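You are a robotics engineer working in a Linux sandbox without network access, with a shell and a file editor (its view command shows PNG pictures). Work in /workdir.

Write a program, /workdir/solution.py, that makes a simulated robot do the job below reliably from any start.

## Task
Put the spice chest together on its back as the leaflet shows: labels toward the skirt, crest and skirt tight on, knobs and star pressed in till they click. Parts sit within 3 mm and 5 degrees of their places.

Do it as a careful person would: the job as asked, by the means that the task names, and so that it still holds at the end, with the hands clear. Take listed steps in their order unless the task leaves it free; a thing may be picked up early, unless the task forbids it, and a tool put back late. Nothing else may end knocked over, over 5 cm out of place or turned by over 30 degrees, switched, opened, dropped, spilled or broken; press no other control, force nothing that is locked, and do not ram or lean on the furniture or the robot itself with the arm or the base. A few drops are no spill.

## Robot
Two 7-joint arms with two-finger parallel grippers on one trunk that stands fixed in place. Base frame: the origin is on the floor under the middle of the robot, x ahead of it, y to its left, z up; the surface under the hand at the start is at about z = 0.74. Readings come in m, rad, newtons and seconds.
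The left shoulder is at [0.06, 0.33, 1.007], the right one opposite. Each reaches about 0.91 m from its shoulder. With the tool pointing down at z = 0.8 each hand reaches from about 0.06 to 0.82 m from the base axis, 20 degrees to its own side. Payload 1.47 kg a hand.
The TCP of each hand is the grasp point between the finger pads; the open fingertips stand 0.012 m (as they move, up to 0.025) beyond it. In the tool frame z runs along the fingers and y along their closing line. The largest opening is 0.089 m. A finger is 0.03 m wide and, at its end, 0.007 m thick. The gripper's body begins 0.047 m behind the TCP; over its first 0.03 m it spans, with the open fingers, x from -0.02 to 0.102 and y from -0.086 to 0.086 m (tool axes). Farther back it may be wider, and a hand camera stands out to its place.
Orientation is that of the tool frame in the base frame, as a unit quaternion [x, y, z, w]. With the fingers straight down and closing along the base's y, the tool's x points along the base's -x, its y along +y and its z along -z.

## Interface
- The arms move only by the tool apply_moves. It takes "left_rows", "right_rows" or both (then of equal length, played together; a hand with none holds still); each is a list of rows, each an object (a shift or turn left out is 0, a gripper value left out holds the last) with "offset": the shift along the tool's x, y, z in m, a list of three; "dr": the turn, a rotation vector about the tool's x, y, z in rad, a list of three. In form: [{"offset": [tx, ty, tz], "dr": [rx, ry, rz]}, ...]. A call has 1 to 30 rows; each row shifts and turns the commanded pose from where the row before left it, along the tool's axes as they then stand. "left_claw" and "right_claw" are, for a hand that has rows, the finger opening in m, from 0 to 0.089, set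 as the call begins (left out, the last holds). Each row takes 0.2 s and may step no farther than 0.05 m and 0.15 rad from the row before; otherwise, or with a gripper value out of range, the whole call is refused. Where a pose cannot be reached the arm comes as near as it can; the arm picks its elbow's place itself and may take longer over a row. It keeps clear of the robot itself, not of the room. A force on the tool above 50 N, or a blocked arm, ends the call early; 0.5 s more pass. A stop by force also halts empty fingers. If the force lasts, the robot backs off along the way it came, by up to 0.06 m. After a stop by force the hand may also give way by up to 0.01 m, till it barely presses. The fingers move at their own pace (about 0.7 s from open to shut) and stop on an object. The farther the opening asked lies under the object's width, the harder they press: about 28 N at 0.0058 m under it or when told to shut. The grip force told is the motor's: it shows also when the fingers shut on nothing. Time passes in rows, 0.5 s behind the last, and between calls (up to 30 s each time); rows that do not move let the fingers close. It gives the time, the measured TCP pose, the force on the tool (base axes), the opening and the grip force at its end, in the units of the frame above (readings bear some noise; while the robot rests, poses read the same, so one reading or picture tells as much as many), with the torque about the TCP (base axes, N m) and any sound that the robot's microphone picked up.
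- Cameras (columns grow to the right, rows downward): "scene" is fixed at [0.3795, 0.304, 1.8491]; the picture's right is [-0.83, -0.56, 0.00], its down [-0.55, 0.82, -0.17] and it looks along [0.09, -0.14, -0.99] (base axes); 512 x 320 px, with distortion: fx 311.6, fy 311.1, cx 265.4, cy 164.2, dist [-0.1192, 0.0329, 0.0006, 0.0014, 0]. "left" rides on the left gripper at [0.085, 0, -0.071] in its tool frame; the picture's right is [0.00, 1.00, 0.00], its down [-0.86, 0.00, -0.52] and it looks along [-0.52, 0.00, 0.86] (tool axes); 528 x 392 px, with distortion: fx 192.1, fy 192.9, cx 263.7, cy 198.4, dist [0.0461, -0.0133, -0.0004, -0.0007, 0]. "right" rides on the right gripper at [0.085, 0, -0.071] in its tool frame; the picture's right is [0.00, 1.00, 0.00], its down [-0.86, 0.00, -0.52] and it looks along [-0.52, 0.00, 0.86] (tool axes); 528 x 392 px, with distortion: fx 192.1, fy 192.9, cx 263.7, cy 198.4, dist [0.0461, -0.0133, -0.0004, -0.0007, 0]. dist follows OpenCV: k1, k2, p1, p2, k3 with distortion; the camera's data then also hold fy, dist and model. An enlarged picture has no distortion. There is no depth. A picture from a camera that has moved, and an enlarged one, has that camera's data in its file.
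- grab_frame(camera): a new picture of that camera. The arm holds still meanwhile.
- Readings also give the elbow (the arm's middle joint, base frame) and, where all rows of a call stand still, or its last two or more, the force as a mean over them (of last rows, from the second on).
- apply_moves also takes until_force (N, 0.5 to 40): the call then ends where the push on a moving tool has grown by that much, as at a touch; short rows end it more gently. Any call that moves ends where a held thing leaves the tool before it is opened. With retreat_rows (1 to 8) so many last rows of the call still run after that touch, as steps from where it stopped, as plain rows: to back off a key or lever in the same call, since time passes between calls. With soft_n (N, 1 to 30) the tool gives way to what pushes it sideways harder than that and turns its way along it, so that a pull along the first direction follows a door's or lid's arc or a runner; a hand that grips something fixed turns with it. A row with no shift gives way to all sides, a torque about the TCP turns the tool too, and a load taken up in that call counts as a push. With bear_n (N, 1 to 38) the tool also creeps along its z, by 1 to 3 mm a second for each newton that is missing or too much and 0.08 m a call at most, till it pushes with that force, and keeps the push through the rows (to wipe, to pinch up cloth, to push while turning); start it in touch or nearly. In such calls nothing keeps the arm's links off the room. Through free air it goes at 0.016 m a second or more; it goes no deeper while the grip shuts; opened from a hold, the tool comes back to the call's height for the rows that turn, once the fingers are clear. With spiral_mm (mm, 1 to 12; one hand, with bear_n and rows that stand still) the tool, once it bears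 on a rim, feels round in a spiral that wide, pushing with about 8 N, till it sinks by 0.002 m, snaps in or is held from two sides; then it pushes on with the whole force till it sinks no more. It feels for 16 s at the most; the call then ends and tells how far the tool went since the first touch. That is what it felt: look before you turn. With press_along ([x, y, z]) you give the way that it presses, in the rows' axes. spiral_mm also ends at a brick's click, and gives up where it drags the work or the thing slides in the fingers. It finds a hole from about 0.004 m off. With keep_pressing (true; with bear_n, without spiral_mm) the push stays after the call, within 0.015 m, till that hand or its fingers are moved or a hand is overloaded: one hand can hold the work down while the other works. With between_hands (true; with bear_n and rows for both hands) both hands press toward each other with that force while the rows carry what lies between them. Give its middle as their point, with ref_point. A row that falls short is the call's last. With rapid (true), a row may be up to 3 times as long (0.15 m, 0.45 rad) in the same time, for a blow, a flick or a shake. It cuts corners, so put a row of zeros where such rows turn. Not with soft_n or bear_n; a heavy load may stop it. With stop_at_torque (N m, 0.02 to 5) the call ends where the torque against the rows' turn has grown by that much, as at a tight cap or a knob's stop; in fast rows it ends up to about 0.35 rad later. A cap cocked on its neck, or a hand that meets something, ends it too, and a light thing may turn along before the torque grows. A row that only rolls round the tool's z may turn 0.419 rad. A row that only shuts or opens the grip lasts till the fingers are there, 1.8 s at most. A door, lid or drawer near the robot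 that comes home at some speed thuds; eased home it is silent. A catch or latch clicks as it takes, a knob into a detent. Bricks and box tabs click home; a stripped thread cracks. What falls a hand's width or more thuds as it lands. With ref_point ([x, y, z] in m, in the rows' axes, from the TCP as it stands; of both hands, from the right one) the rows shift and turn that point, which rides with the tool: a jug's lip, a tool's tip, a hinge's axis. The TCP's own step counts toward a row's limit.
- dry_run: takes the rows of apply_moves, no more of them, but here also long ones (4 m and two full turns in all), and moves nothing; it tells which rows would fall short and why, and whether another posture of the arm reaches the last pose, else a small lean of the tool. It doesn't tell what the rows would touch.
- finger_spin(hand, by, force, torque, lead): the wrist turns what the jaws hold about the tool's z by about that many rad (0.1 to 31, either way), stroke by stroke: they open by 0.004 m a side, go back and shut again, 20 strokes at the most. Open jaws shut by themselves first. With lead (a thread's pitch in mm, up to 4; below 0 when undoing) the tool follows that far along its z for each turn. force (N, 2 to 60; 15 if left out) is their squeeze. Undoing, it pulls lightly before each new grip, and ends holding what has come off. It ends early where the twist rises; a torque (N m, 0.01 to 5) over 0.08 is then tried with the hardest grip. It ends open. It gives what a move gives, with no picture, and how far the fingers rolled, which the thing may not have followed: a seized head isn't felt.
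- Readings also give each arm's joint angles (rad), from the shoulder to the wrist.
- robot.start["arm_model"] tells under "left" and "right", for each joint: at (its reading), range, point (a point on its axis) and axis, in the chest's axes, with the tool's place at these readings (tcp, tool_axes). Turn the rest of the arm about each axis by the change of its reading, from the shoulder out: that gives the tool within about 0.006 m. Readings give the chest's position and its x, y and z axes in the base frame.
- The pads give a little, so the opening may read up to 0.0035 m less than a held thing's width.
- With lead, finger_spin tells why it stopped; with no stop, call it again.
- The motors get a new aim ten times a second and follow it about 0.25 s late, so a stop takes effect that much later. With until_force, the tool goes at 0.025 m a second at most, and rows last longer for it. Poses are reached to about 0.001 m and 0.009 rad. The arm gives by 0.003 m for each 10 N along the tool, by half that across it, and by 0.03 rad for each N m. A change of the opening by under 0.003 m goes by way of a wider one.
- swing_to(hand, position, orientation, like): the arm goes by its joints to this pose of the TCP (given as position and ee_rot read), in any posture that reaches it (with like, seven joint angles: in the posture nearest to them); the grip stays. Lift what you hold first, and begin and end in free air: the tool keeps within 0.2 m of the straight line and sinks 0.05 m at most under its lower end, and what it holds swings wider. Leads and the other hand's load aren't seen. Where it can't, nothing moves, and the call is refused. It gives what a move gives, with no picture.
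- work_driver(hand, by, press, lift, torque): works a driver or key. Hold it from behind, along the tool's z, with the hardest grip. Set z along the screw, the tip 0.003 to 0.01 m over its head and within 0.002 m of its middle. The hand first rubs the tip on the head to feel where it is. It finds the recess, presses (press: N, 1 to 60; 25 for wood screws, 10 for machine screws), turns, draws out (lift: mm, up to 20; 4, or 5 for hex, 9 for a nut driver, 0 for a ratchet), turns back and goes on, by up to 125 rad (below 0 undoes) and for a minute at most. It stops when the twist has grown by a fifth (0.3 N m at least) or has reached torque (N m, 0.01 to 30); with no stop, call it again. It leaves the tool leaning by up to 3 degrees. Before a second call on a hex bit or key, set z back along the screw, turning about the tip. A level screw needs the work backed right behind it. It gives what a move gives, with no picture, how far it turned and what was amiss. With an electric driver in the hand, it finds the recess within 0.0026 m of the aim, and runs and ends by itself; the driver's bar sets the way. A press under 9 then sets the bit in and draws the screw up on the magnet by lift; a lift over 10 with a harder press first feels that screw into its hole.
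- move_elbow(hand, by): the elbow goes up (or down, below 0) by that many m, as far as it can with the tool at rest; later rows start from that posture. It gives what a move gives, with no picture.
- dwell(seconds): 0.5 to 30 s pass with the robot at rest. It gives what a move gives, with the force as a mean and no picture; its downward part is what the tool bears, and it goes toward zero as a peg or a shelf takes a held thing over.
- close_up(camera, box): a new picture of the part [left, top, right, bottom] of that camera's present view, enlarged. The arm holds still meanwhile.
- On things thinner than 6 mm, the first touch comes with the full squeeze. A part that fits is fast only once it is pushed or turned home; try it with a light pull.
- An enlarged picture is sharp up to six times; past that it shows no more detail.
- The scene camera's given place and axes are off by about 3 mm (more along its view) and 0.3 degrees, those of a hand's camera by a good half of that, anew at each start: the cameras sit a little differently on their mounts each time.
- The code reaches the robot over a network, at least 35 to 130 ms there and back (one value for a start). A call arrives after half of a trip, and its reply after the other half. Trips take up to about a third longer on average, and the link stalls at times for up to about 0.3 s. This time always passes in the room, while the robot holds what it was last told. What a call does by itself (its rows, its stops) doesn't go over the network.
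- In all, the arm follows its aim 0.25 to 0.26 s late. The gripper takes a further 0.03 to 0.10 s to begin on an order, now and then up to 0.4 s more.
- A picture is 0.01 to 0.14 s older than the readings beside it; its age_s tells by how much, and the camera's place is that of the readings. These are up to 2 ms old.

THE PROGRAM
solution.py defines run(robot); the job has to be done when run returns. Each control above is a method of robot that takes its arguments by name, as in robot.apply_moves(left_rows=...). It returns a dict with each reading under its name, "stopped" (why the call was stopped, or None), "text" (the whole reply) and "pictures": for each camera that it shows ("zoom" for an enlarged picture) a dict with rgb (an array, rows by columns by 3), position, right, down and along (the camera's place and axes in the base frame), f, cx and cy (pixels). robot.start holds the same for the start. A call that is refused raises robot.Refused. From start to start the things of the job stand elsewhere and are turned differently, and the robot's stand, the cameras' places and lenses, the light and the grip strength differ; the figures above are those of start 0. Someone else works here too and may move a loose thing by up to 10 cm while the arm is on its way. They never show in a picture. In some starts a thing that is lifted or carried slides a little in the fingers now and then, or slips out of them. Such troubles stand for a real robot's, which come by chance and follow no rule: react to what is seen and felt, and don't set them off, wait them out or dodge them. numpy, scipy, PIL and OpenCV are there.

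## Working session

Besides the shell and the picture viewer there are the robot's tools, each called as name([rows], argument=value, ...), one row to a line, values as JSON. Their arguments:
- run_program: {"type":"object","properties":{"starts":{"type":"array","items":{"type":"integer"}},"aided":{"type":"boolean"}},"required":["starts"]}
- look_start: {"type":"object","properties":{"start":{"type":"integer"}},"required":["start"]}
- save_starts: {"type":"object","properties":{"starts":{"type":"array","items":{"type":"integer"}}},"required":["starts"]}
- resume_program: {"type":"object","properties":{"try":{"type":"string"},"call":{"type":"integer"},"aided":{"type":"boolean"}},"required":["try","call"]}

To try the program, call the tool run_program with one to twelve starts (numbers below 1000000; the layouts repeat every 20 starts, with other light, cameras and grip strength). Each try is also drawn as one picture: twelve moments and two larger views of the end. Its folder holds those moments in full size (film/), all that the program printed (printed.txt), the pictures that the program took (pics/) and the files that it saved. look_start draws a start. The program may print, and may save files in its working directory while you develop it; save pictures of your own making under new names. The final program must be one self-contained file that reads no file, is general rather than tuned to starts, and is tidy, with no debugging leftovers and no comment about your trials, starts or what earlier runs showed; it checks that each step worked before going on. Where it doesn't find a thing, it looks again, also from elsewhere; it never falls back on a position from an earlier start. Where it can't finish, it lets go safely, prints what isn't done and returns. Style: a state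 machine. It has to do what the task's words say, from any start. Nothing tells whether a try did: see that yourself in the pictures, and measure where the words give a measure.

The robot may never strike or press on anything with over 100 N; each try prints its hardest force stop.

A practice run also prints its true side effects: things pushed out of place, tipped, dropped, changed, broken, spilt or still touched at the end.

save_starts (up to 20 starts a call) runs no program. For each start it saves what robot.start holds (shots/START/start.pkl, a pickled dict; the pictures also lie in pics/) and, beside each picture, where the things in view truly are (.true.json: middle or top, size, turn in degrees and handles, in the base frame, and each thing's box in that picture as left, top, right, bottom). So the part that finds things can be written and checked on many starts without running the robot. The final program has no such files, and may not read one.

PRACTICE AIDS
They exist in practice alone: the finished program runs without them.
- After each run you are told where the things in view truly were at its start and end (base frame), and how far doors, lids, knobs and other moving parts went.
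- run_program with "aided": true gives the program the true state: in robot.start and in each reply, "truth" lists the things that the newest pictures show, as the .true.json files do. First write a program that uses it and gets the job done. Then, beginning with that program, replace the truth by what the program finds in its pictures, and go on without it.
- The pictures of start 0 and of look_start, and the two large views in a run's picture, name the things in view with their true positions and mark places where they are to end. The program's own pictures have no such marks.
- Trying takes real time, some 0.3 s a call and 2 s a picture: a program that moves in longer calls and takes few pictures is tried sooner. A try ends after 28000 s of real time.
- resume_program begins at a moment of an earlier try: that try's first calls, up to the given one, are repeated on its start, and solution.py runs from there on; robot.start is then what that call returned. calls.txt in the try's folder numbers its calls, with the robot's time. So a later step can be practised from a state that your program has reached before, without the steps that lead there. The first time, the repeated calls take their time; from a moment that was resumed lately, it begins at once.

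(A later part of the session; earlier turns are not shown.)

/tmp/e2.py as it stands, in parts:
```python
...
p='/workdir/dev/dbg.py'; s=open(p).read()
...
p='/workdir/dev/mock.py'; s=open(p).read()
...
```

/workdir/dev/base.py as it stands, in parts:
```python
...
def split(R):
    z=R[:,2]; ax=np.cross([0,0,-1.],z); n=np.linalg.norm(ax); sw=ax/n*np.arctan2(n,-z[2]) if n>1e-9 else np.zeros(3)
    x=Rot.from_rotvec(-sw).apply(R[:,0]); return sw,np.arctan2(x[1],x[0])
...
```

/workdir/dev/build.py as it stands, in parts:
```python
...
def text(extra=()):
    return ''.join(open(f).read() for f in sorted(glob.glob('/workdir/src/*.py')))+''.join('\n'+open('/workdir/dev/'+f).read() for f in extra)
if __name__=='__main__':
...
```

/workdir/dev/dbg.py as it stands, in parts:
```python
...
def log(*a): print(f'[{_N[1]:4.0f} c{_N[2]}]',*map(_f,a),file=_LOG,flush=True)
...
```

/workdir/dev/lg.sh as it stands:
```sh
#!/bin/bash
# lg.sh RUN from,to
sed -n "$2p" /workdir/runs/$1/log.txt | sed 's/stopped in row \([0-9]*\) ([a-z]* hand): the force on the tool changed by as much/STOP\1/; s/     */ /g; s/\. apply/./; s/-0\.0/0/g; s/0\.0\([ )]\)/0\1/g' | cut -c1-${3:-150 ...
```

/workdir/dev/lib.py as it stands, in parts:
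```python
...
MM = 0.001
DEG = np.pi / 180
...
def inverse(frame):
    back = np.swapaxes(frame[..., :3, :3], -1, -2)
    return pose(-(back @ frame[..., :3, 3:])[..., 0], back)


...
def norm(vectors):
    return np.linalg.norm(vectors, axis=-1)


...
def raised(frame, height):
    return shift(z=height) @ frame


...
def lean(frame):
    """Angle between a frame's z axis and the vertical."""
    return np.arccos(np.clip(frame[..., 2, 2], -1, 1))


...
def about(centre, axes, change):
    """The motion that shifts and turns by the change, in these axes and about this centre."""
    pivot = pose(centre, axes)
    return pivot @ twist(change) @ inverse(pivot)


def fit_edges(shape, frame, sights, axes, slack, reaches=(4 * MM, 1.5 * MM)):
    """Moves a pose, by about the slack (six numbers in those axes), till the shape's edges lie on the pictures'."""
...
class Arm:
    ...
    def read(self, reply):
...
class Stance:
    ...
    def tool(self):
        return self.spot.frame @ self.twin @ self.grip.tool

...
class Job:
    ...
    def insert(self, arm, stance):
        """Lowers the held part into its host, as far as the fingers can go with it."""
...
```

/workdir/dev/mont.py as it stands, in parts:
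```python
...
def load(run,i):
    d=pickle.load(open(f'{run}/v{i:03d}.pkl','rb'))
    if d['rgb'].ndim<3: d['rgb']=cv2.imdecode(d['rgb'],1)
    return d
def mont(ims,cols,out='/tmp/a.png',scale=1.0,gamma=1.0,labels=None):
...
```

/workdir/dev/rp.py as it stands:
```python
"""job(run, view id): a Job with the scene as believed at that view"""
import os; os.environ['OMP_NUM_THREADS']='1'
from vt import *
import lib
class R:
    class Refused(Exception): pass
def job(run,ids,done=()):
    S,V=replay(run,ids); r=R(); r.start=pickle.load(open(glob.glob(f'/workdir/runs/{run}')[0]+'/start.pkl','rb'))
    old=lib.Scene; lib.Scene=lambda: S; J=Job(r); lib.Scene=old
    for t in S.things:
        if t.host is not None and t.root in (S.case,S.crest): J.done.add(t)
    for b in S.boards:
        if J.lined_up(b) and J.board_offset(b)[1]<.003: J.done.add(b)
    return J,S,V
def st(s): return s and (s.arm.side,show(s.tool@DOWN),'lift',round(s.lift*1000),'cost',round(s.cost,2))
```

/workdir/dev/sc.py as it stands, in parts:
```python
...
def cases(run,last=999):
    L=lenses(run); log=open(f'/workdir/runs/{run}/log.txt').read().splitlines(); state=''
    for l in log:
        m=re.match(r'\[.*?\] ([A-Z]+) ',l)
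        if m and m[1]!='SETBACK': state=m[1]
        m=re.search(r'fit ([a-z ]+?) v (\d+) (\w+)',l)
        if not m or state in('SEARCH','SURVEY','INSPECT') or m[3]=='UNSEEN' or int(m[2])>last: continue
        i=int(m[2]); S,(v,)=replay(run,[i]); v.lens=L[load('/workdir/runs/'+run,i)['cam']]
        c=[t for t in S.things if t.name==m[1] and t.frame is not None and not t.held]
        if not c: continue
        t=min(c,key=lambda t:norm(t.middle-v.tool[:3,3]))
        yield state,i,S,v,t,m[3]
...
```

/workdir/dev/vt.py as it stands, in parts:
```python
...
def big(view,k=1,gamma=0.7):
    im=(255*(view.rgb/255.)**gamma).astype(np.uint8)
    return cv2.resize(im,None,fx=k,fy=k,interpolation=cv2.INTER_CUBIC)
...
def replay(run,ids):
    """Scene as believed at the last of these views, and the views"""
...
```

```bash
cd /workdir && dev/lg.sh 019_start30 198,240 190; echo ------; dev/lg.sh 019_start19 292,335 190
```

```text
[ 411 c229] fit crest v 66 UNSEEN
[ 411 c229] fit skirt v 66 ok 0.84 0.91 (0.2 0.7 0 0 0 0.1)
[ 411 c229] fit cream drawer v 66 ok 0.85 0.71 (0.2 0 0.4 -0.2 0.1 0.2)
[ 411 c229] APPROACH red drawer
[ 422 c233] trk red drawer v 67 ok 0.81 0.77 (0.5 -0.8 -0.4 0 0 -0.1)
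[ 422 c233] GRIP red drawer r tool (660.8 -143.1 810.7 -38.6 15.0) lift 0.00 open 75.00 cost 0.33 table 
[ 426 c234] . r 11   F (0.9 -0.2 -0.4) T (-0.2 -0.2 0.2) w 74.90 off (0.1 0.6 -0.5)
[ 428 c235] . r 1   F (0.4 0.4 -0.4) T (-0.2 -0.1 -0.4) w 60.10 off (0 0.6 -0.2)
[ 429 c236] CARRY red drawer
[ 433 c237] . r 6 stopped in row 6 (right hand): the held thing left the tool; the comma ['heard: thud'] F (-0.2 0.1 0.1) T (-0.1 0.1 -0.3) w 0.10 off (189.7 -299.6 182.6)
[ 433 c237] SETBACK red drawer : the right arm was stopped: stopped in row 6 (right hand): the held thing left the tool; the commanded pose is now the measured one
[ 433 c237] RECOVER red drawer
[ 434 c238] SETBACK red drawer : it has slipped out of the fingers
[ 434 c238] SEARCH red drawer
[ 444 c245] found red drawer (665.2 -144.5 763.1 -129.8 88.0)
[ 444 c245] fit red drawer v 69 UNSEEN
[ 444 c245] APPROACH red drawer
[ 455 c249] trk red drawer v 70 ok 0.82 0.73 (0.2 0 1.3 0 0.2 0)
[ 455 c249] now red drawer (664.2 -143.9 763.1 50.4 88.0)
[ 455 c249] GRIP red drawer r tool (610.6 -99.6 770 -39.6 58.0) lift 0.00 open 75.00 cost 1.42 table 
[ 460 c250] . r 16   F (0 -0.3 -0.1) T (0 0.1 0) w 75.70 off (-1.2 0 0)
[ 462 c251] . r 1   F (0.1 -0.1 -0.4) T (0.3 -0.2 0.4) w 59.90 off (-1.3 -0.1 -0.1)
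[ 463 c252] CARRY red drawer
[ 471 c256] hand red drawer v 71 ok 0.71 0.47 (-0.4 2.6 -1.1 1.9 0 -0.1) lean 1.87
[ 471 c257] trk case v 72 ok 0.63 0.49 (1.1 -1.0 0 0 0 0)
[ 471 c257] fit crest v 72 UNSEEN
[ 471 c257] fit skirt v 72 UNSEEN
[ 471 c257] PLACE red drawer r tool (474.6 157.0 818.1 -29.8 28.1) lift 23.58 open 67.00 cost 0.49 case GOAL
[ 474 c258] . r 6   F (-0.1 -0.3 -0.6) T (0 0.1 0) w 59.90 off (-1.3 0.5 57.8)
[ 476 c259] . r 7   F (0.4 -0.4 -0.7) T (0.2 -0.1 0.2) w 59.90 off (-0.8 0.2 23.0)
[ 476 c260] fit case v 73 ok 0.67 0.48 (-0.3 0.3 -0.2 0 0 0.2)
[ 478 c263] trk case v 74 ok 0.59 0.52 (0.1 0.5 0 0 0 -0.1)
[ 478 c263] fit crest v 74 UNSEEN
[ 478 c263] fit skirt v 74 UNSEEN
[ 478 c263] fit red drawer v 74 BAD 0.53 0.38 (-0.1 -0.4 1.0 2.1 -0.3 -0.1)
[ 490 c269] fit red drawer v 76 ok 0.60 0.42 (-1.3 -1.5 4.4 0.5 0.4 0.3)
[ 490 c269] PRESS red drawer
[ 492 c270] . l 3   F (0.2 -0.6 0.2) T (-0.2 -0.2 0.2) w 0.00 off (469.3 160.3 868.7)
[ 492 c271] trk case v 77 ok 0.73 0.63 (-0.9 -0.3 0 0 0 0.1)
[ 492 c271] fit crest v 77 ok 0.81 0.85 (-0.4 0 0 0 0 0.9)
[ 492 c271] fit skirt v 77 UNSEEN
[ 493 c272] . l 4   F (0 0.5 -0.7) T (-0.2 -0.1 -0.1) w 0.00 off (470 158.6 850.2)
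[ 496 c273] . l 10 STOP7  F (0.2 -0.6 -0.1) T (0.2 0 0.2) w 0.00 off (469.8 157.6 838.6)
------
[ 570 c288] trk cream drawer v 77 ok 0.79 0.93 (0.3 -0.1 0.3 0 0 0.2)
[ 570 c288] GRIP cream drawer r tool (638.5 -205.9 813.0 -95.7 0) lift 0.00 open 65.00 cost 1.08 table 
[ 574 c289] . r 9  ['hardest press of base, trunk or arm so far: 52 N', 'stops so far: 1'] F (0.4 0.8 -0.2) T (0 0.1 -0.3) w 65.20 off (0.2 0.6 0.9)
[ 576 c290] . r 1  ['hardest press of base, trunk or arm so far: 52 N', 'stops so far: 1'] F (0.4 -0.5 -0.5) T (-0.2 -0.4 0.2) w 50.30 off (0.5 0.7 1.2)
[ 577 c291] . r 3  ['hardest press of base, trunk or arm so far: 52 N', 'stops so far: 1'] F (-0.8 -0.2 -0.7) T (0.2 -0.1 -0.2) w 50.30 off (-0.4 0.4 21.8)
[ 577 c291] CARRY cream drawer
[ 580 c292] . r 5 stopped in row 5 (right hand): the held thing left the tool; the comma ['heard: thud', 'hardest press of base, trunk or arm so far: 52 N', 'stops so far: 1'] F (-0.4 0.4 0.
[ 580 c292] SETBACK cream drawer : the right arm was stopped: stopped in row 5 (right hand): the held thing left the tool; the commanded pose is now the measured one
[ 580 c292] RECOVER cream drawer
[ 581 c293] . r 1  ['hardest press of base, trunk or arm so far: 52 N', 'stops so far: 1'] F (-0.1 -0.5 0) T (0.1 0.2 -0.2) w 43.90 off (48.3 -156.0 171.4)
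[ 581 c293] SETBACK cream drawer : it has slipped out of the fingers
[ 581 c293] SEARCH cream drawer
[ 583 c294] . r 5  ['hardest press of base, trunk or arm so far: 52 N', 'stops so far: 1'] F (0 0.8 0.2) T (0 0.1 -0.1) w 43.90 off (48.4 -144.1 108.8)
[ 585 c296] . r 4  ['hardest press of base, trunk or arm so far: 52 N', 'stops so far: 1'] F (0.7 0.6 0) T (0.4 0.3 -0.3) w 43.90 off (48.1 -144.1 204.3)
[ 590 c297] . swing r 0  ['hardest press of base, trunk or arm so far: 52 N', 'stops so far: 1'] F (0.8 0.5 0.3) T (0 -0.1 0) w 43.90 off (54.3 -167.6 205.5)
[ 592 c298] . r 5  ['hardest press of base, trunk or arm so far: 52 N', 'stops so far: 1'] F (-0.3 -0.8 -0.5) T (0 0.1 0.3) w 43.90 off (55.0 -167.8 108.7)
[ 592 c299] found cream drawer (675.2 -129.9 763.1 -127.2 88.0)
[ 592 c299] fit cream drawer v 79 UNSEEN
[ 592 c299] APPROACH cream drawer
[ 596 c300] . r 5  ['hardest press of base, trunk or arm so far: 52 N', 'stops so far: 1'] F (0.4 0.9 0.4) T (-0.1 0 -0.1) w 43.90 off (26.4 -131.8 290.6)
[ 600 c301] . swing r 0  ['hardest press of base, trunk or arm so far: 52 N', 'stops so far: 1'] F (0.4 -0.1 -0.7) T (0.2 0.2 0.3) w 43.90 off (-317.4 -413.8 323.1)
[ 602 c302] . swing l 0  ['hardest press of base, trunk or arm so far: 52 N', 'stops so far: 1'] F (0.2 0.3 0.5) T (0.2 -0.1 0) w 45.00 off (-0.4 -0.8 64.6)
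[ 604 c303] . l 2  ['hardest press of base, trunk or arm so far: 52 N', 'stops so far: 1'] F (0.1 -0.6 -0.3) T (0.1 0.1 0.2) w 74.50 off (0 0.3 64.6)
[ 604 c304] trk cream drawer v 80 ok 0.82 0.51 (-0.1 0 1.0 0 -0.2 0)
[ 604 c304] now cream drawer (674.6 -129.3 763.2 52.6 88.0)
[ 604 c304] GRIP cream drawer l tool (616.8 -85.0 777.0 -37.4 43.0) lift 0.00 open 75.00 cost 1.33 table 
[ 608 c305] . l 13  ['hardest press of base, trunk or arm so far: 52 N', 'stops so far: 1'] F (0.3 0.7 -0.3) T (-0.2 -0.1 -0.2) w 74.50 off (0.1 0.3 0.4)
[ 610 c306] . l 1  ['hardest press of base, trunk or arm so far: 52 N', 'stops so far: 1'] F (-0.5 0.5 0.2) T (-0.1 0 -0.2) w 60.10 off (0.1 0.4 0.4)
[ 611 c307] . l 3  ['hardest press of base, trunk or arm so far: 52 N', 'stops so far: 1'] F (-0.4 0.7 0.3) T (0.2 -0.1 0) w 60.10 off (-0.5 0.6 21.7)
[ 611 c307] CARRY cream drawer
[ 613 c308] . l 5  ['hardest press of base, trunk or arm so far: 52 N', 'stops so far: 1'] F (-0.3 -0.1 -0.9) T (0.2 0 -0.3) w 60.10 off (62.9 -299.2 113.0)
[ 618 c309] . l 22  ['hardest press of base, trunk or arm so far: 52 N', 'stops so far: 1'] F (0.6 0.8 -0.9) T (0.2 -0.2 0.1) w 60.10 off (0.4 0.5 113.7)
[ 619 c310] . l 2  ['hardest press of base, trunk or arm so far: 52 N', 'stops so far: 1'] F (0 0.2 0.2) T (0 0.2 -0.2) w 60.10 off (0.1 0.4 83.6)
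[ 619 c311] hand cream drawer v 81 ok 0.89 0.75 (-0.3 0.3 -0.6 0.1 0.2 -0.1) lean 0.31
[ 619 c312] trk case v 82 ok 0.68 0.69 (0 0.4 0 0 0 0.4)
[ 619 c312] fit crest v 82 UNSEEN
[ 619 c312] fit skirt v 82 UNSEEN
[ 619 c312] PLACE cream drawer l tool (553.4 213.9 820.2 -118.1 44.9) lift 21.37 open 67.00 cost 0.79 case GOAL
[ 622 c313] . l 7  ['hardest press of base, trunk or arm so far: 52 N', 'stops so far: 1'] F (0.1 0.5 -0.2) T (-0.1 0 -0.2) w 60.10 off (-0.2 0.2 56.8)
[ 624 c314] . l 8  ['hardest press of base, trunk or arm so far: 52 N', 'stops so far: 1'] F (-0.8 0.2 0.1) T (0.1 0.1 0.2) w 60.10 off (-0.1 -0.1 20.9)
[ 624 c315] fit case v 83 ok 0.64 0.67 (-0.1 -0.2 0.2 0 0 -0.3)
[ 626 c316] . l 1  ['hardest press of base, trunk or arm so far: 52 N', 'stops so far: 1'] F (0.7 0.6 0.2) T (-0.3 -0.2 -0.2) w 67.10 off (0 -0.3 21.1)
[ 626 c317] . l 1  ['hardest press of base, trunk or arm so far: 52 N', 'stops so far: 1'] F (-0.5 0 0.4) T (0 0.1 -0.2) w 67.10 off (0.8 0.1 50.1)
[ 626 c318] trk case v 84 ok 0.65 0.85 (-0.2 -0.2 0.3 0 0 -0.4)
```

```bash
cd /workdir/dev && cat > /tmp/t9.py <<'E'
import sys; sys.path.insert(0,'/workdir/dev')
from rp import *
ims=[];L=[]
for run,ids in (('019_start30',(68,69,70,71)),('019_start19',(78,79,80,81))):
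    for i in ids:
        S,(v,)=replay(run,[i]); ims.append(big(v)); L.append(f'{run[-2:]} {i}')
mont(ims,4,scale=0.8,labels=L)
E
python /tmp/t9.py
```

```text
(no output)
```

View /tmp/a.png

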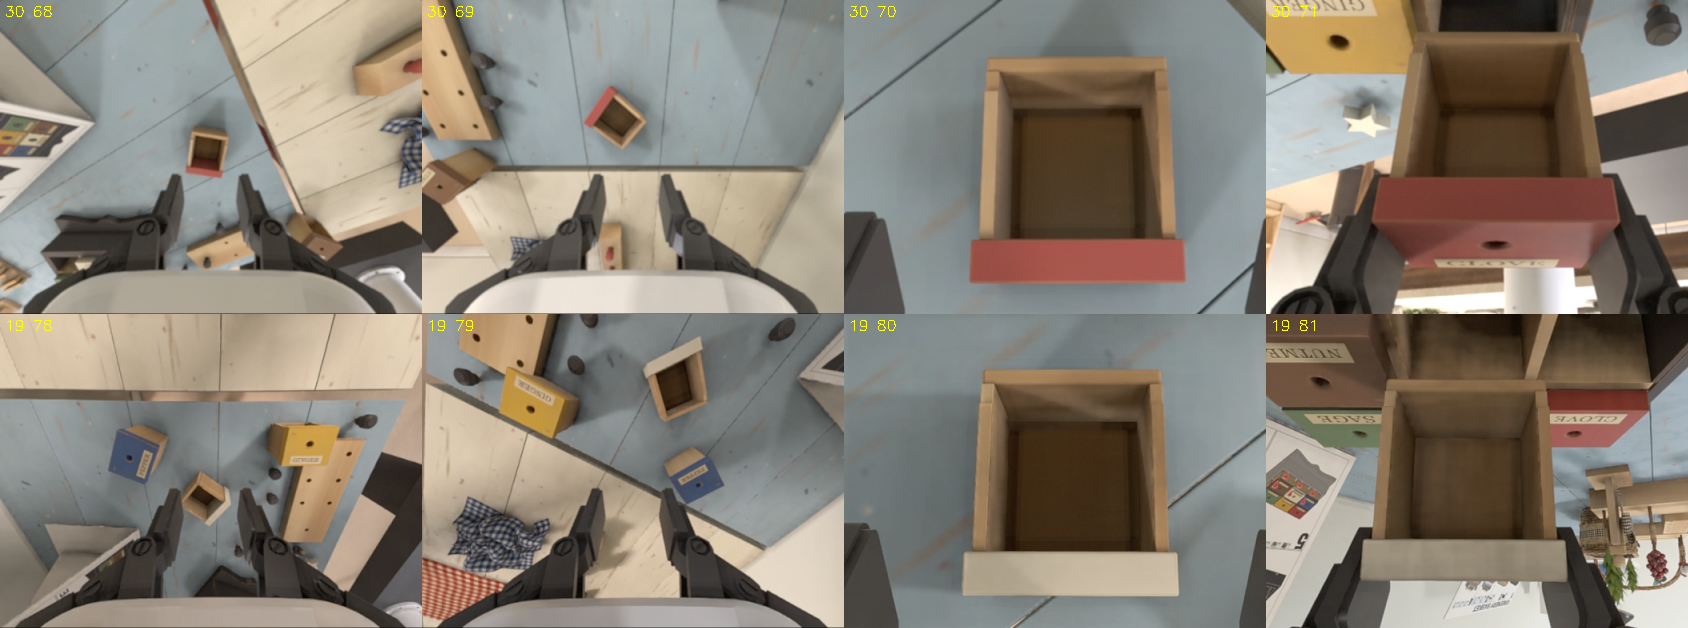

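```bash
cd /workdir/dev && cat > /tmp/t10.py <<'E'
import sys; sys.path.insert(0,'/workdir/dev')
from rp import *
import re
rows=[]
for run in sorted(glob.glob('/workdir/runs/01[6-9]_*')):
    try: L=open(run+'/log.txt').read()
    except: continue
    if 'start15' in run and '018' in run: continue
    for m in re.finditer(r'hand (long|short) divider v (\d+)',L):
        i=int(m[2])
        try: S,(v,)=replay(run,[i])
        except Exception as e: continue
        if not v.truth: continue
        held=[x for x in S.things if x.held][0]; ts=[t for t in v.truth if 'divider' in t['name']]
        if not ts: continue
        t=min(ts,key=lambda t:norm(t['centre']-held.middle))
        e=(inverse(held.frame)@np.r_[t['centre'],1])[:3]*1000-(0,0,28)
        rows.append((run,i)); print(run[-11:],i,m[1],e.round(1),{k:t[k] for k in t if k in('tilt','yaw')},L[m.end():m.end()+60].split('\n')[0])
pickle.dump(rows,open('/tmp/held.pkl','wb'))
E
python /tmp/t10.py
```

```text
016_start14 16 long [0.6 0.5 0.5] {'yaw': -165.0, 'tilt': 0}  ok 0.92 0.72 (0.1 -0.2 -0.8 0.1 0.3 -0.1) lean 0.16
016_start14 18 long [-0.3  0.5  1.2] {'yaw': -165.0, 'tilt': 0}  ok 0.94 0.72 (1.2 -0.0 0.4 0.0 -0.5 0.0) lean 0.50
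016_start14 21 short [1.  0.4 0.3] {'yaw': -75.0, 'tilt': 0}  ok 0.94 0.89 (0.0 -0.2 -0.5 0.1 -0.0 -0.1) lean 0.09
016_start14 23 short [ 1.2 -0.1  0.7] {'yaw': -75.0, 'tilt': 0}  ok 0.93 0.82 (0.7 0.0 0.1 -0.0 0.1 0.1) lean 0.13
016_start14 26 short [ 0.6 -0.  -1. ] {'yaw': -75.0, 'tilt': 0}  ok 0.95 0.84 (0.0 -0.3 0.1 0.1 0.3 -0.1) lean 0.35
016_start14 28 short [ 0.7  0.7 -1.1] {'yaw': -75.0, 'tilt': 0}  ok 0.92 0.87 (1.2 -0.0 -0.3 -0.0 -0.7 0.1) lean 0.72
/016_start3 16 long [-0.1  0.5 -0.1] {'yaw': -90.0, 'tilt': 0}  ok 0.95 0.63 (-0.5 -0.1 -0.6 0.0 0.2 -0.1) lean 0.23
/016_start3 18 long [0.4 0.1 0.1] {'yaw': -90.0, 'tilt': 0}  ok 0.96 0.54 (1.0 -0.0 0.5 0.0 -0.2 0.0) lean 0.19
/016_start3 21 short [-0.2  0.4 -4.2] {'yaw': -180.0, 'tilt': 0}  ok 0.93 0.51 (-2.7 0.0 -7.6 -0.0 6.7 -0.1) lean 6.71
/016_start3 23 short [-0.4  0.2  3.3] {'yaw': -180.0, 'tilt': 6}  ok 0.79 0.68 (1.1 -0.1 -0.7 0.1 -6.7 -0.0) lean 6.77
/016_start3 24 short [-1.1 -0.1  3.6] {'yaw': 180.0, 'tilt': 6}  ok 0.92 0.44 (0.0 0.0 -0.3 -0.0 0.4 -0.0) lean 0.37
/016_start3 26 short [-1.  -0.4  3.4] {'yaw': -180.0, 'tilt': 7}  ok 0.92 0.47 (-0.0 0.0 -0.1 -0.0 0.2 -0.1) lean 0.03
/016_start3 28 short [-1.4 -0.4  4.1] {'yaw': -180.0, 'tilt': 7}  ok 0.83 0.67 (1.3 -0.1 0.5 0.1 -7.4 0.0) lean 7.42
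/016_start3 29 short [-1.3 -0.6  3.5] {'yaw': -180.0, 'tilt': 7}  ok 0.92 0.48 (-0.0 0.0 -0.1 -0.0 0.1 -0.1) lean 0.11
/016_start3 31 short [-1.4 -0.5  3.8] {'yaw': 180.0, 'tilt': 8}  ok 0.73 0.60 (1.3 -0.1 0.7 0.0 -0.7 -0.0) lean 1.01
/016_start3 32 short [ 1.4 -0.8  6.1] {'yaw': 180.0, 'tilt': 21}  ok 0.92 0.64 (8.1 0.1 0.6 0.1 -15.9 0.0) lean 15.51
/016_start3 34 short [ 2.6 -0.1  5.1] {'yaw': 179.0, 'tilt': 5}  ok 0.82 0.89 (2.5 0.1 0.0 -0.1 -0.8 -0.2) lean 0.72
/016_start3 35 short [ 6.4 -0.   7.6] {'yaw': 180.0, 'tilt': 23}  ok 0.93 0.95 (24.0 0.0 1.0 0.2 -39.1 -0.1) lean 39.02
/016_start3 37 short [ 7.8 -0.4 10.7] {'yaw': 180.0, 'tilt': 16}  ok 0.90 0.95 (0.3 -0.1 -0.1 -0.1 0.2 -0.1) lean 0.06
/016_start3 39 short [ 7.2  0.1 10.5] {'yaw': 180.0, 'tilt': 16}  ok 0.72 0.82 (0.6 0.1 0.1 -0.0 -0.1 0.1) lean 0.01
/016_start3 40 short [ 6.5 -0.3 10.5] {'yaw': 180.0, 'tilt': 19}  ok 0.90 0.95 (0.1 -0.0 0.2 0.0 0.1 -0.0) lean 0.51
/016_start3 44 short [ 6.7  0.  10.1] {'yaw': 90.0, 'tilt': 20}  ok 0.85 0.90 (1.2 -0.0 0.1 -0.0 -0.5 -0.0) lean 0.26
/016_start3 46 short [ 6.1 -0.3  9.9] {'yaw': 90.0, 'tilt': 20}  ok 0.77 0.83 (1.5 0.0 -0.6 0.1 -0.2 0.0) lean 0.16
/016_start3 49 short [ 6.1 -0.4 -0. ] {'yaw': 178.0, 'tilt': 0}  ok 0.81 0.70 (19.1 -0.1 -8.5 -0.0 -34.1 -0.1) lean 34.04
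/016_start3 51 short [ 9.4 -0.4  9.3] {'yaw': 178.0, 'tilt': 34}  ok 0.86 0.95 (5.7 0.0 -11.0 -0.0 -16.8 -0.0) lean 16.74
/016_start3 53 short [17.2  0.4 17. ] {'yaw': 91.0, 'tilt': 51}  ok 0.89 0.34 (23.4 0.1 -12.0 0.1 -23.9 -0.1) lean 23.95
/016_start9 16 long [ 0.3 -0.4  0.5] {'yaw': 180.0, 'tilt': 0}  ok 0.85 0.71 (0.0 -0.3 -0.4 0.2 0.0 -0.0) lean 0.20
/016_start9 18 long [0.2 0.7 0.7] {'yaw': 180.0, 'tilt': 0}  ok 0.86 0.75 (-0.2 -0.0 0.3 -0.0 0.1 -0.0) lean 0.30
/016_start9 21 short [ 1.5 -0.3 -5.3] {'yaw': -90.0, 'tilt': 0}  ok 0.89 0.77 (0.9 -0.3 -0.6 0.1 0.7 -0.3) lean 0.79
/016_start9 23 short [-0.1  0.5 -5. ] {'yaw': -90.0, 'tilt': 1}  ok 0.88 0.77 (-0.2 -0.2 -0.5 0.1 0.1 0.3) lean 0.25
/016_start9 25 short [-0.7  0.9 -3.9] {'yaw': -90.0, 'tilt': 1}  ok 0.90 0.86 (0.2 0.0 -0.1 -0.0 -0.0 0.0) lean 0.31
/016_start9 28 short [ 0.3 -0.5 -1. ] {'yaw': -90.0, 'tilt': 0}  ok 0.95 0.80 (0.2 -0.3 -0.5 0.1 -0.2 -0.2) lean 0.23
/016_start9 30 short [1.3 0.7 0.1] {'yaw': -90.0, 'tilt': 0}  ok 0.92 0.88 (1.5 -0.0 0.4 0.0 -0.8 0.1) lean 0.64
/017_start0 16 long [ 0.  -0.1  0.5] {'yaw': -90.0, 'tilt': 0}  ok 0.95 0.93 (-0.1 -0.2 -1.0 0.1 -0.0 -0.1) lean 0.09
/017_start0 21 short [ 0.3 -0.2  0.3] {'yaw': 180.0, 'tilt': 0}  ok 0.96 0.56 (0.1 -0.2 -0.1 0.1 -0.1 -0.2) lean 0.15
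/017_start0 26 short [ 0.4  0.3 -0.5] {'yaw': 0.0, 'tilt': 0}  ok 0.97 0.50 (-0.1 -0.2 -0.0 0.1 0.0 -0.2) lean 0.13
017_start14 16 long [0.4 0.2 0. ] {'yaw': -165.0, 'tilt': 0}  ok 0.91 0.69 (-0.1 -0.3 -0.6 0.1 0.0 -0.1) lean 0.20
017_start14 21 short [1.6 0.6 0. ] {'yaw': -75.0, 'tilt': 0}  ok 0.95 0.85 (0.3 -0.3 -0.5 0.1 0.0 -0.3) lean 0.29
017_start14 26 short [ 1.4  0.3 -1.3] {'yaw': -75.0, 'tilt': 0}  ok 0.96 0.79 (0.1 -0.2 -0.2 0.1 0.0 -0.3) lean 0.10
/017_start3 16 long [-0.1 -0.3 -0.5] {'yaw': -90.0, 'tilt': 0}  ok 0.95 0.62 (-0.4 -0.2 -0.2 0.1 0.0 -0.0) lean 0.06
/017_start3 21 short [ 1.  -0.2 -4.3] {'yaw': 0.0, 'tilt': 0}  ok 0.93 0.46 (-0.3 -0.1 -3.5 0.1 -0.1 -0.4) lean 0.07
/017_start3 26 short [ 0.7 -0.1 -0.7] {'yaw': -179.0, 'tilt': 0}  ok 0.94 0.37 (-0.1 -0.4 -0.3 0.1 -0.1 0.2) lean 0.28
/017_start9 16 long [-0.1  0.2  0.5] {'yaw': 180.0, 'tilt': 0}  ok 0.89 0.71 (-0.1 -0.2 -0.3 0.1 0.0 -0.1) lean 0.32
/017_start9 21 short [ 0.3  0.3 -0.3] {'yaw': -90.0, 'tilt': 0}  ok 0.95 0.48 (-0.1 -0.2 -0.3 0.1 -0.0 -0.1) lean 0.11
/017_start9 26 short [  0.3  -0.8 -15.8] {'yaw': -90.0, 'tilt': 1}  ok 0.92 0.63 (0.2 -0.2 -16.2 0.1 -0.1 0.0) lean 0.26
018_start11 16 long [ 0.8 -0.3  0.3] {'yaw': -165.0, 'tilt': 0}  ok 0.89 0.81 (0.3 -0.2 -0.5 0.1 0.0 -0.0) lean 0.35
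018_start11 21 short [ 1.2 -0.   0.6] {'yaw': -75.0, 'tilt': 0}  ok 0.93 0.76 (-0.2 -0.2 -0.5 0.1 -0.0 -0.2) lean 0.27
018_start11 26 short [ 1.3 -0.3  0.5] {'yaw': -75.0, 'tilt': 0}  ok 0.93 0.92 (0.6 -0.2 -0.6 0.1 0.0 -0.1) lean 0.10
018_start12 16 long [-0.3  0.1 -0.6] {'yaw': 0.0, 'tilt': 0}  ok 0.91 0.81 (0.4 -0.1 0.3 0.0 -0.0 -0.1) lean 0.18
018_start12 21 short [ 1.1  0.3 -0.1] {'yaw': -90.0, 'tilt': 0}  ok 0.94 0.75 (0.3 -0.1 -0.5 0.0 -0.1 -0.1) lean 0.25
018_start12 26 short [ 0.2  0.7 -0.9] {'yaw': -90.0, 'tilt': 0}  ok 0.94 0.72 (-0.1 -0.1 -0.6 0.0 0.0 -0.0) lean 0.15
018_start13 16 long [-0.4  0.3  0.1] {'yaw': -90.0, 'tilt': 0}  ok 0.85 0.95 (0.3 -0.2 0.0 0.1 0.0 -0.0) lean 0.07
018_start13 21 short [ 0.2  0.  -0.5] {'yaw': -1.0, 'tilt': 0}  ok 0.91 0.59 (0.3 -0.2 -0.1 0.1 -0.1 -0.1) lean 0.31
018_start13 26 short [ 0.6 -0.2 -0.2] {'yaw': 0.0, 'tilt': 0}  ok 0.91 0.49 (0.4 -0.2 -0.5 0.1 -0.1 -0.1) lean 0.34
019_start16 21 long [ 0.3  0.3 -0.5] {'yaw': 180.0, 'tilt': 0}  ok 0.94 0.81 (0.2 -0.3 -0.3 0.1 0.0 -0.0) lean 0.05
019_start16 26 short [ 1.6 -0.  -0.1] {'yaw': -90.0, 'tilt': 0}  ok 0.96 0.76 (0.4 -0.3 -0.4 0.2 -0.0 -0.1) lean 0.18
019_start16 31 short [ 1.  -0.1 -0.7] {'yaw': -90.0, 'tilt': 0}  ok 0.96 0.83 (0.1 -0.4 -0.5 0.2 -0.1 -0.0) lean 0.23
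019_start17 17 long [-1.2  0.3  0.2] {'yaw': -30.0, 'tilt': 0}  ok 0.87 0.71 (-0.2 -0.2 0.2 0.1 -0.0 -0.1) lean 0.04
019_start17 22 short [ 0.4 -0.5 -0.4] {'yaw': -120.0, 'tilt': 0}  ok 0.92 0.85 (0.2 -0.2 0.8 0.1 0.1 -0.1) lean 0.05
019_start17 27 short [ 1.6 -0.  -0.4] {'yaw': -120.0, 'tilt': 0}  ok 0.92 0.85 (0.5 -0.1 0.8 0.1 0.1 -0.2) lean 0.30
019_start18 22 long [ 1.1 -0.3 -7.1] {'yaw': 165.0, 'tilt': 8}  ok 0.84 0.64 (-0.0 -0.1 0.6 0.0 -0.0 -0.1) lean 0.21
019_start18 28 long [ 0.7 -0.2 -7.5] {'yaw': 165.0, 'tilt': 10}  ok 0.78 0.63 (0.2 0.0 1.1 0.0 -0.0 -0.0) lean 0.14
019_start18 35 long [  2.7  -0.5 -12.7] {'yaw': 165.0, 'tilt': 18}  ok 0.65 0.42 (1.4 0.0 0.2 0.0 -0.0 -0.0) lean 0.31
019_start18 42 long [  2.1  -0.1 -14.8] {'yaw': 165.0, 'tilt': 18}  ok 0.66 0.32 (0.2 0.0 1.1 0.0 -0.0 -0.1) lean 0.27
019_start19 16 long [-0.1 -0.5 -0. ] {'yaw': -30.0, 'tilt': 0}  ok 0.85 0.88 (0.1 -0.1 -0.9 -0.0 0.0 -0.0) lean 0.12
019_start19 21 short [ 0.8 -0.4 -0.6] {'yaw': -120.0, 'tilt': 0}  ok 0.92 0.65 (0.0 -0.1 -0.7 -0.1 -0.1 -0.0) lean 0.13
019_start19 26 short [ 0.7 -0.1 -0.5] {'yaw': -119.0, 'tilt': 0}  ok 0.93 0.86 (0.1 -0.1 -0.7 -0.0 -0.1 -0.0) lean 0.16
019_start21 19 long [ 1.4 -0.2 -0.2] {'yaw': 180.0, 'tilt': 0}  ok 0.83 0.78 (0.6 -0.2 -0.5 0.1 -0.0 -0.1) lean 0.19
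019_start21 26 short [0.6 0.2 0.1] {'yaw': -90.0, 'tilt': 0}  ok 0.94 0.68 (0.1 -0.2 -0.2 0.1 -0.1 -0.2) lean 0.12
019_start21 31 short [  0.9   0.4 -12.7] {'yaw': -89.0, 'tilt': 1}  ok 0.89 0.72 (0.2 -0.2 -13.0 0.1 -0.0 -0.1) lean 0.31
019_start22 16 long [ 1.1 -0.1 -0.2] {'yaw': -90.0, 'tilt': 0}  ok 0.94 0.94 (0.1 -0.2 -0.5 0.1 0.0 -0.1) lean 0.11
019_start22 21 short [ 0.6  0.3 -0.6] {'yaw': -1.0, 'tilt': 0}  ok 0.98 0.49 (0.0 -0.1 -0.4 0.1 0.0 -0.2) lean 0.21
019_start22 26 short [ 0.7  0.4 -1. ] {'yaw': 0.0, 'tilt': 0}  ok 0.96 0.56 (-0.2 -0.2 0.8 0.1 0.2 -0.1) lean 0.33
019_start24 19 long [ 0.8  0.  -1.2] {'yaw': -15.0, 'tilt': 0}  ok 0.94 0.75 (-0.3 -0.1 0.7 0.1 0.0 0.0) lean 0.08
019_start24 24 short [ 1.1  0.4 -5.5] {'yaw': -105.0, 'tilt': 0}  ok 0.95 0.93 (0.2 -0.1 -6.2 0.1 -0.0 -0.2) lean 0.06
019_start24 29 short [ 0.3  0.1 -1.3] {'yaw': -105.0, 'tilt': 0}  ok 0.96 0.91 (-0.2 -0.2 -0.8 0.1 -0.1 -0.1) lean 0.21
019_start25 21 long [ 0.6  0.3 -0.8] {'yaw': -44.0, 'tilt': 0}  ok 0.69 0.78 (-0.0 0.0 -0.4 -0.1 0.0 0.2) lean 0.28
019_start25 26 short [ 1.4 -0.1 -0.1] {'yaw': -135.0, 'tilt': 0}  ok 0.87 0.78 (0.3 0.1 -0.7 -0.1 -0.2 0.1) lean 0.22
019_start25 31 short [ 0.4 -0.5 -0.7] {'yaw': -135.0, 'tilt': 0}  ok 0.86 0.83 (0.2 0.1 -0.9 -0.1 -0.1 0.1) lean 0.35
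019_start27 21 long [-0.6 -0.4 -0.9] {'yaw': -180.0, 'tilt': 0}  ok 0.90 0.91 (0.9 -0.1 0.7 0.1 -0.0 -0.1) lean 0.14
019_start27 26 short [ 0.3  0.5 -0. ] {'yaw': -90.0, 'tilt': 0}  ok 0.93 0.80 (-0.4 -0.1 -0.2 0.0 0.0 -0.1) lean 0.05
019_start27 31 short [ 0.2 -0.  -0.4] {'yaw': -89.0, 'tilt': 0}  ok 0.92 0.69 (-0.1 -0.2 -0.4 0.0 -0.0 -0.1) lean 0.19
019_start28 35 long [ -0.9  -0.6 -14.4] {'yaw': 0.0, 'tilt': 0}  ok 0.84 0.70 (0.4 -0.1 -10.8 0.0 -0.1 -0.1) lean 0.21
019_start28 40 short [ 0.5 -0.4  0.3] {'yaw': -90.0, 'tilt': 0}  ok 0.91 0.73 (0.2 -0.1 -0.1 0.0 -0.1 -0.1) lean 0.19
019_start28 45 short [ 1.   0.1 -0.1] {'yaw': -90.0, 'tilt': 0}  ok 0.92 0.72 (0.2 -0.1 -0.5 0.1 -0.2 -0.1) lean 0.40
019_start30 16 long [ 0.4  0.2 -4.6] {'yaw': -120.0, 'tilt': 0}  ok 0.92 0.88 (-0.5 -0.3 -4.3 0.1 -0.0 -0.0) lean 0.35
019_start30 21 short [ 0.5 -0.5 -0.5] {'yaw': -30.0, 'tilt': 0}  ok 0.97 0.45 (0.1 -0.3 -0.1 0.1 -0.0 -0.1) lean 0.42
019_start30 26 short [ 0.1  0.  -0.1] {'yaw': 150.0, 'tilt': 0}  ok 0.96 0.43 (-0.4 -0.4 -0.2 0.2 0.0 -0.0) lean 0.19
```

```bash
cd /workdir/dev && cat > /tmp/t11.py <<'E'
import sys; sys.path.insert(0,'/workdir/dev')
from rp import *
from multiprocessing import Pool
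rows=pickle.load(open('/tmp/held.pkl','rb'))
def one(a):
    run,i=a
    S,(v,)=replay(run,[i]); thing=[x for x in S.things if x.held][0]; tool=v.tool
    t=min([t for t in v.truth if 'divider' in t['name']],key=lambda t:norm(t['centre']-thing.middle))
    shape, axes, sights = thing.shape, tool[:3, :3], S.sights(thing, [v])
    slack = np.array([1.5, 0.5, 2, 8, 0.7 / shape.radius, 12]) * MM
    pads=tool[:3, 3] + 15 * MM * axes[:, 2]; out=[]
    for pitch in sorted(np.arange(-24, 25, 4) * DEG, key=abs):
        for slide in np.arange(0, 24, 3) * MM:
            start = about(pads, axes, [0, 0, 0, 0, pitch, 0]) @ raised(thing.frame, -slide)
            f = fit_edges(shape, start, sights, axes, slack, (2.5 * MM, 1.2 * MM))
            e=(inverse(f.frame)@np.r_[t['centre'],1])[:3]*1000-(0,0,28)
            out.append([pitch/DEG,slide*1000,f.pinned,f.outline,f.colour,e[0],e[2],lean(f.frame)/DEG-t['tilt']])
    return run,i,np.array(out)
rows=[r for r in rows if '019' in r[0] or '017' in r[0] or ('016_start3' in r[0] and r[1]<36)]
with Pool(2) as p: R=p.map(one,rows)
pickle.dump(R,open('/tmp/R.pkl','wb'))
np.set_printoptions(suppress=True,linewidth=200,precision=2)
for run,i,o in R:
    sc=o[:,2]+o[:,3]+.4*o[:,4]; right=(np.hypot(o[:,5],o[:,6])<2.2)&(abs(o[:,7])<1.6)
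    b=np.where(right,sc,-9).argmax(); w=np.where(~right&(np.hypot(o[:,5],o[:,6])>3),sc,-9).argmax()
    if sc[b]-sc[w]<.15 or not right.any() or o[b,2]<.75: print(run[-7:],i,'right',o[b] if right.any() else None,'wrong',o[w],round(sc[b]-sc[w],2))
print(len(R))
E
time python /tmp/t11.py
```

```text
_start3 16 right [0.   0.   0.84 0.94 0.63 0.15 0.41 0.09] wrong [ 8.    9.    0.76  0.89  0.84 -2.24  7.61  8.09] 0.04
_start3 21 right [0.   6.   0.94 0.95 0.37 0.31 0.34 0.18] wrong [ 4.    6.    0.87  0.94  0.4  -2.42  2.28  4.06] 0.08
_start3 23 right None wrong [ 8.    0.    0.63  0.85  0.53 -2.64  2.17  2.18] -0.11
_start3 24 right None wrong [ 0.    0.    0.81  0.92  0.44 -1.1   3.74 -5.93] 0.0
_start3 26 right None wrong [ 0.    0.    0.82  0.92  0.46 -1.04  3.44 -6.82] 0.0
_start3 28 right None wrong [12.    6.    0.68  0.76  0.63 -4.78  8.74  5.07] -0.07
_start3 29 right None wrong [ 0.    0.    0.84  0.92  0.48 -1.32  3.56 -6.96] 0.0
_start3 31 right None wrong [12.    6.    0.7   0.74  0.62 -5.32  8.75  4.39] -0.07
_start3 32 right None wrong [12.    3.    0.68  0.82  0.63 -2.08  6.81 -9.43] -0.29
_start3 34 right None wrong [ 4.    6.    0.75  0.81  0.88  0.5  10.78 -1.2 ] -0.06
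_start3 35 right None wrong [24.    6.    0.71  0.81  0.72 -1.23 13.35  1.13] -0.28
_start0 16 right [0.   3.   0.9  0.95 0.93 0.29 1.9  0.15] wrong [ 4.    6.    0.87  0.94  0.91 -0.81  5.24  3.93] 0.06
start14 16 right [0.   0.   0.78 0.91 0.69 0.54 0.61 0.2 ] wrong [ 8.    9.    0.79  0.87  0.88 -1.8   7.61  7.96] -0.04
_start3 16 right [ 0.    0.    0.84  0.95  0.62  0.27 -0.34  0.06] wrong [ 8.    6.    0.78  0.91  0.71 -2.19  6.28  8.07] 0.06
_start9 16 right [ 0.    3.    0.87  0.87  0.79 -0.09  2.15  0.36] wrong [ 4.    6.    0.88  0.85  0.68 -0.97  6.03  4.19] 0.06
_start9 26 right [ 0.   15.    0.87  0.92  0.64  0.14  0.4  -0.74] wrong [ 4.   12.    0.84  0.92  0.62 -1.8  -2.84  3.11] 0.04
start16 21 right [0.   3.   0.9  0.92 0.82 0.04 1.11 0.03] wrong [ 4.    6.    0.91  0.89  0.72 -0.92  5.    3.98] 0.05
start17 17 right [ 0.    0.    0.78  0.87  0.71 -1.01 -0.02  0.04] wrong [ 8.    6.    0.83  0.85  0.88 -2.65  7.16  7.88] -0.09
start17 22 right [ 0.    0.    0.87  0.92  0.85  0.18 -1.2   0.05] wrong [ 4.    6.    0.78  0.88  0.83 -0.69  4.54  4.08] 0.15
start18 22 right [ 8.    9.    0.91  0.93  0.91 -0.18  1.34 -0.06] wrong [ 8.    3.    0.85  0.92  0.78 -0.9  -3.76 -0.12] 0.12
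start18 28 right None wrong [12.   12.    0.85  0.9   0.86 -1.52  3.58  1.93] -0.51
start18 35 right None wrong [24.   18.    0.79  0.89  0.85 -3.88  4.5   6.16] -0.72
start18 42 right None wrong [24.   18.    0.69  0.84  0.79 -5.7   3.59  5.98] -0.59
start19 16 right [ 0.    3.    0.84  0.84  0.84 -0.05  1.74  0.18] wrong [ 4.    6.    0.88  0.89  0.91 -1.23  4.84  4.19] -0.12
start21 19 right [0.   0.   0.78 0.83 0.78 0.72 0.28 0.19] wrong [ 4.    6.    0.83  0.77  0.68 -0.25  5.4   3.88] 0.04
start21 31 right [ 0.   15.    0.89  0.89  0.71  1.03  1.21 -0.69] wrong [-4.   15.    0.81  0.82  0.73  2.07  3.52  2.89] 0.14
start22 16 right [0.   0.   0.82 0.94 0.94 0.98 0.3  0.11] wrong [ 4.    6.    0.77  0.88  0.94 -0.16  4.45  4.15] 0.12
start24 19 right [ 0.    0.    0.86  0.94  0.75  1.1  -1.88  0.08] wrong [ 4.    6.    0.74  0.86  0.87 -0.52  3.72  4.03] 0.14
start25 21 right [0.   3.   0.7  0.69 0.82 0.65 0.81 0.33] wrong [12.    3.    0.71  0.79  0.59 -0.59  3.14 12.2 ] -0.01
start25 31 right [0.   3.   0.83 0.87 0.84 0.57 1.05 0.2 ] wrong [ 4.    6.    0.72  0.86  0.81 -1.58  4.89  4.29] 0.12
start27 31 right [0.   0.   0.89 0.92 0.69 0.28 0.03 0.19] wrong [ 4.    6.    0.79  0.88  0.69 -0.8   5.1   4.13] 0.15
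start28 35 right [ 0.   15.    0.79  0.8   0.74 -1.27 -0.69  0.21] wrong [ 0.   12.    0.78  0.84  0.72 -1.13 -2.98  0.23] -0.03
start28 40 right [0.   0.   0.9  0.91 0.73 0.33 0.35 0.19] wrong [ 4.    3.    0.79  0.89  0.74 -1.75  3.26  4.15] 0.12
start30 16 right [0.   6.   0.85 0.93 0.88 0.66 1.11 0.4 ] wrong [ 8.   12.    0.82  0.89  0.9  -1.77  7.77  7.88] 0.07
58
real	0m48.173s
user	1m26.647s
sys	0m0.266s
```

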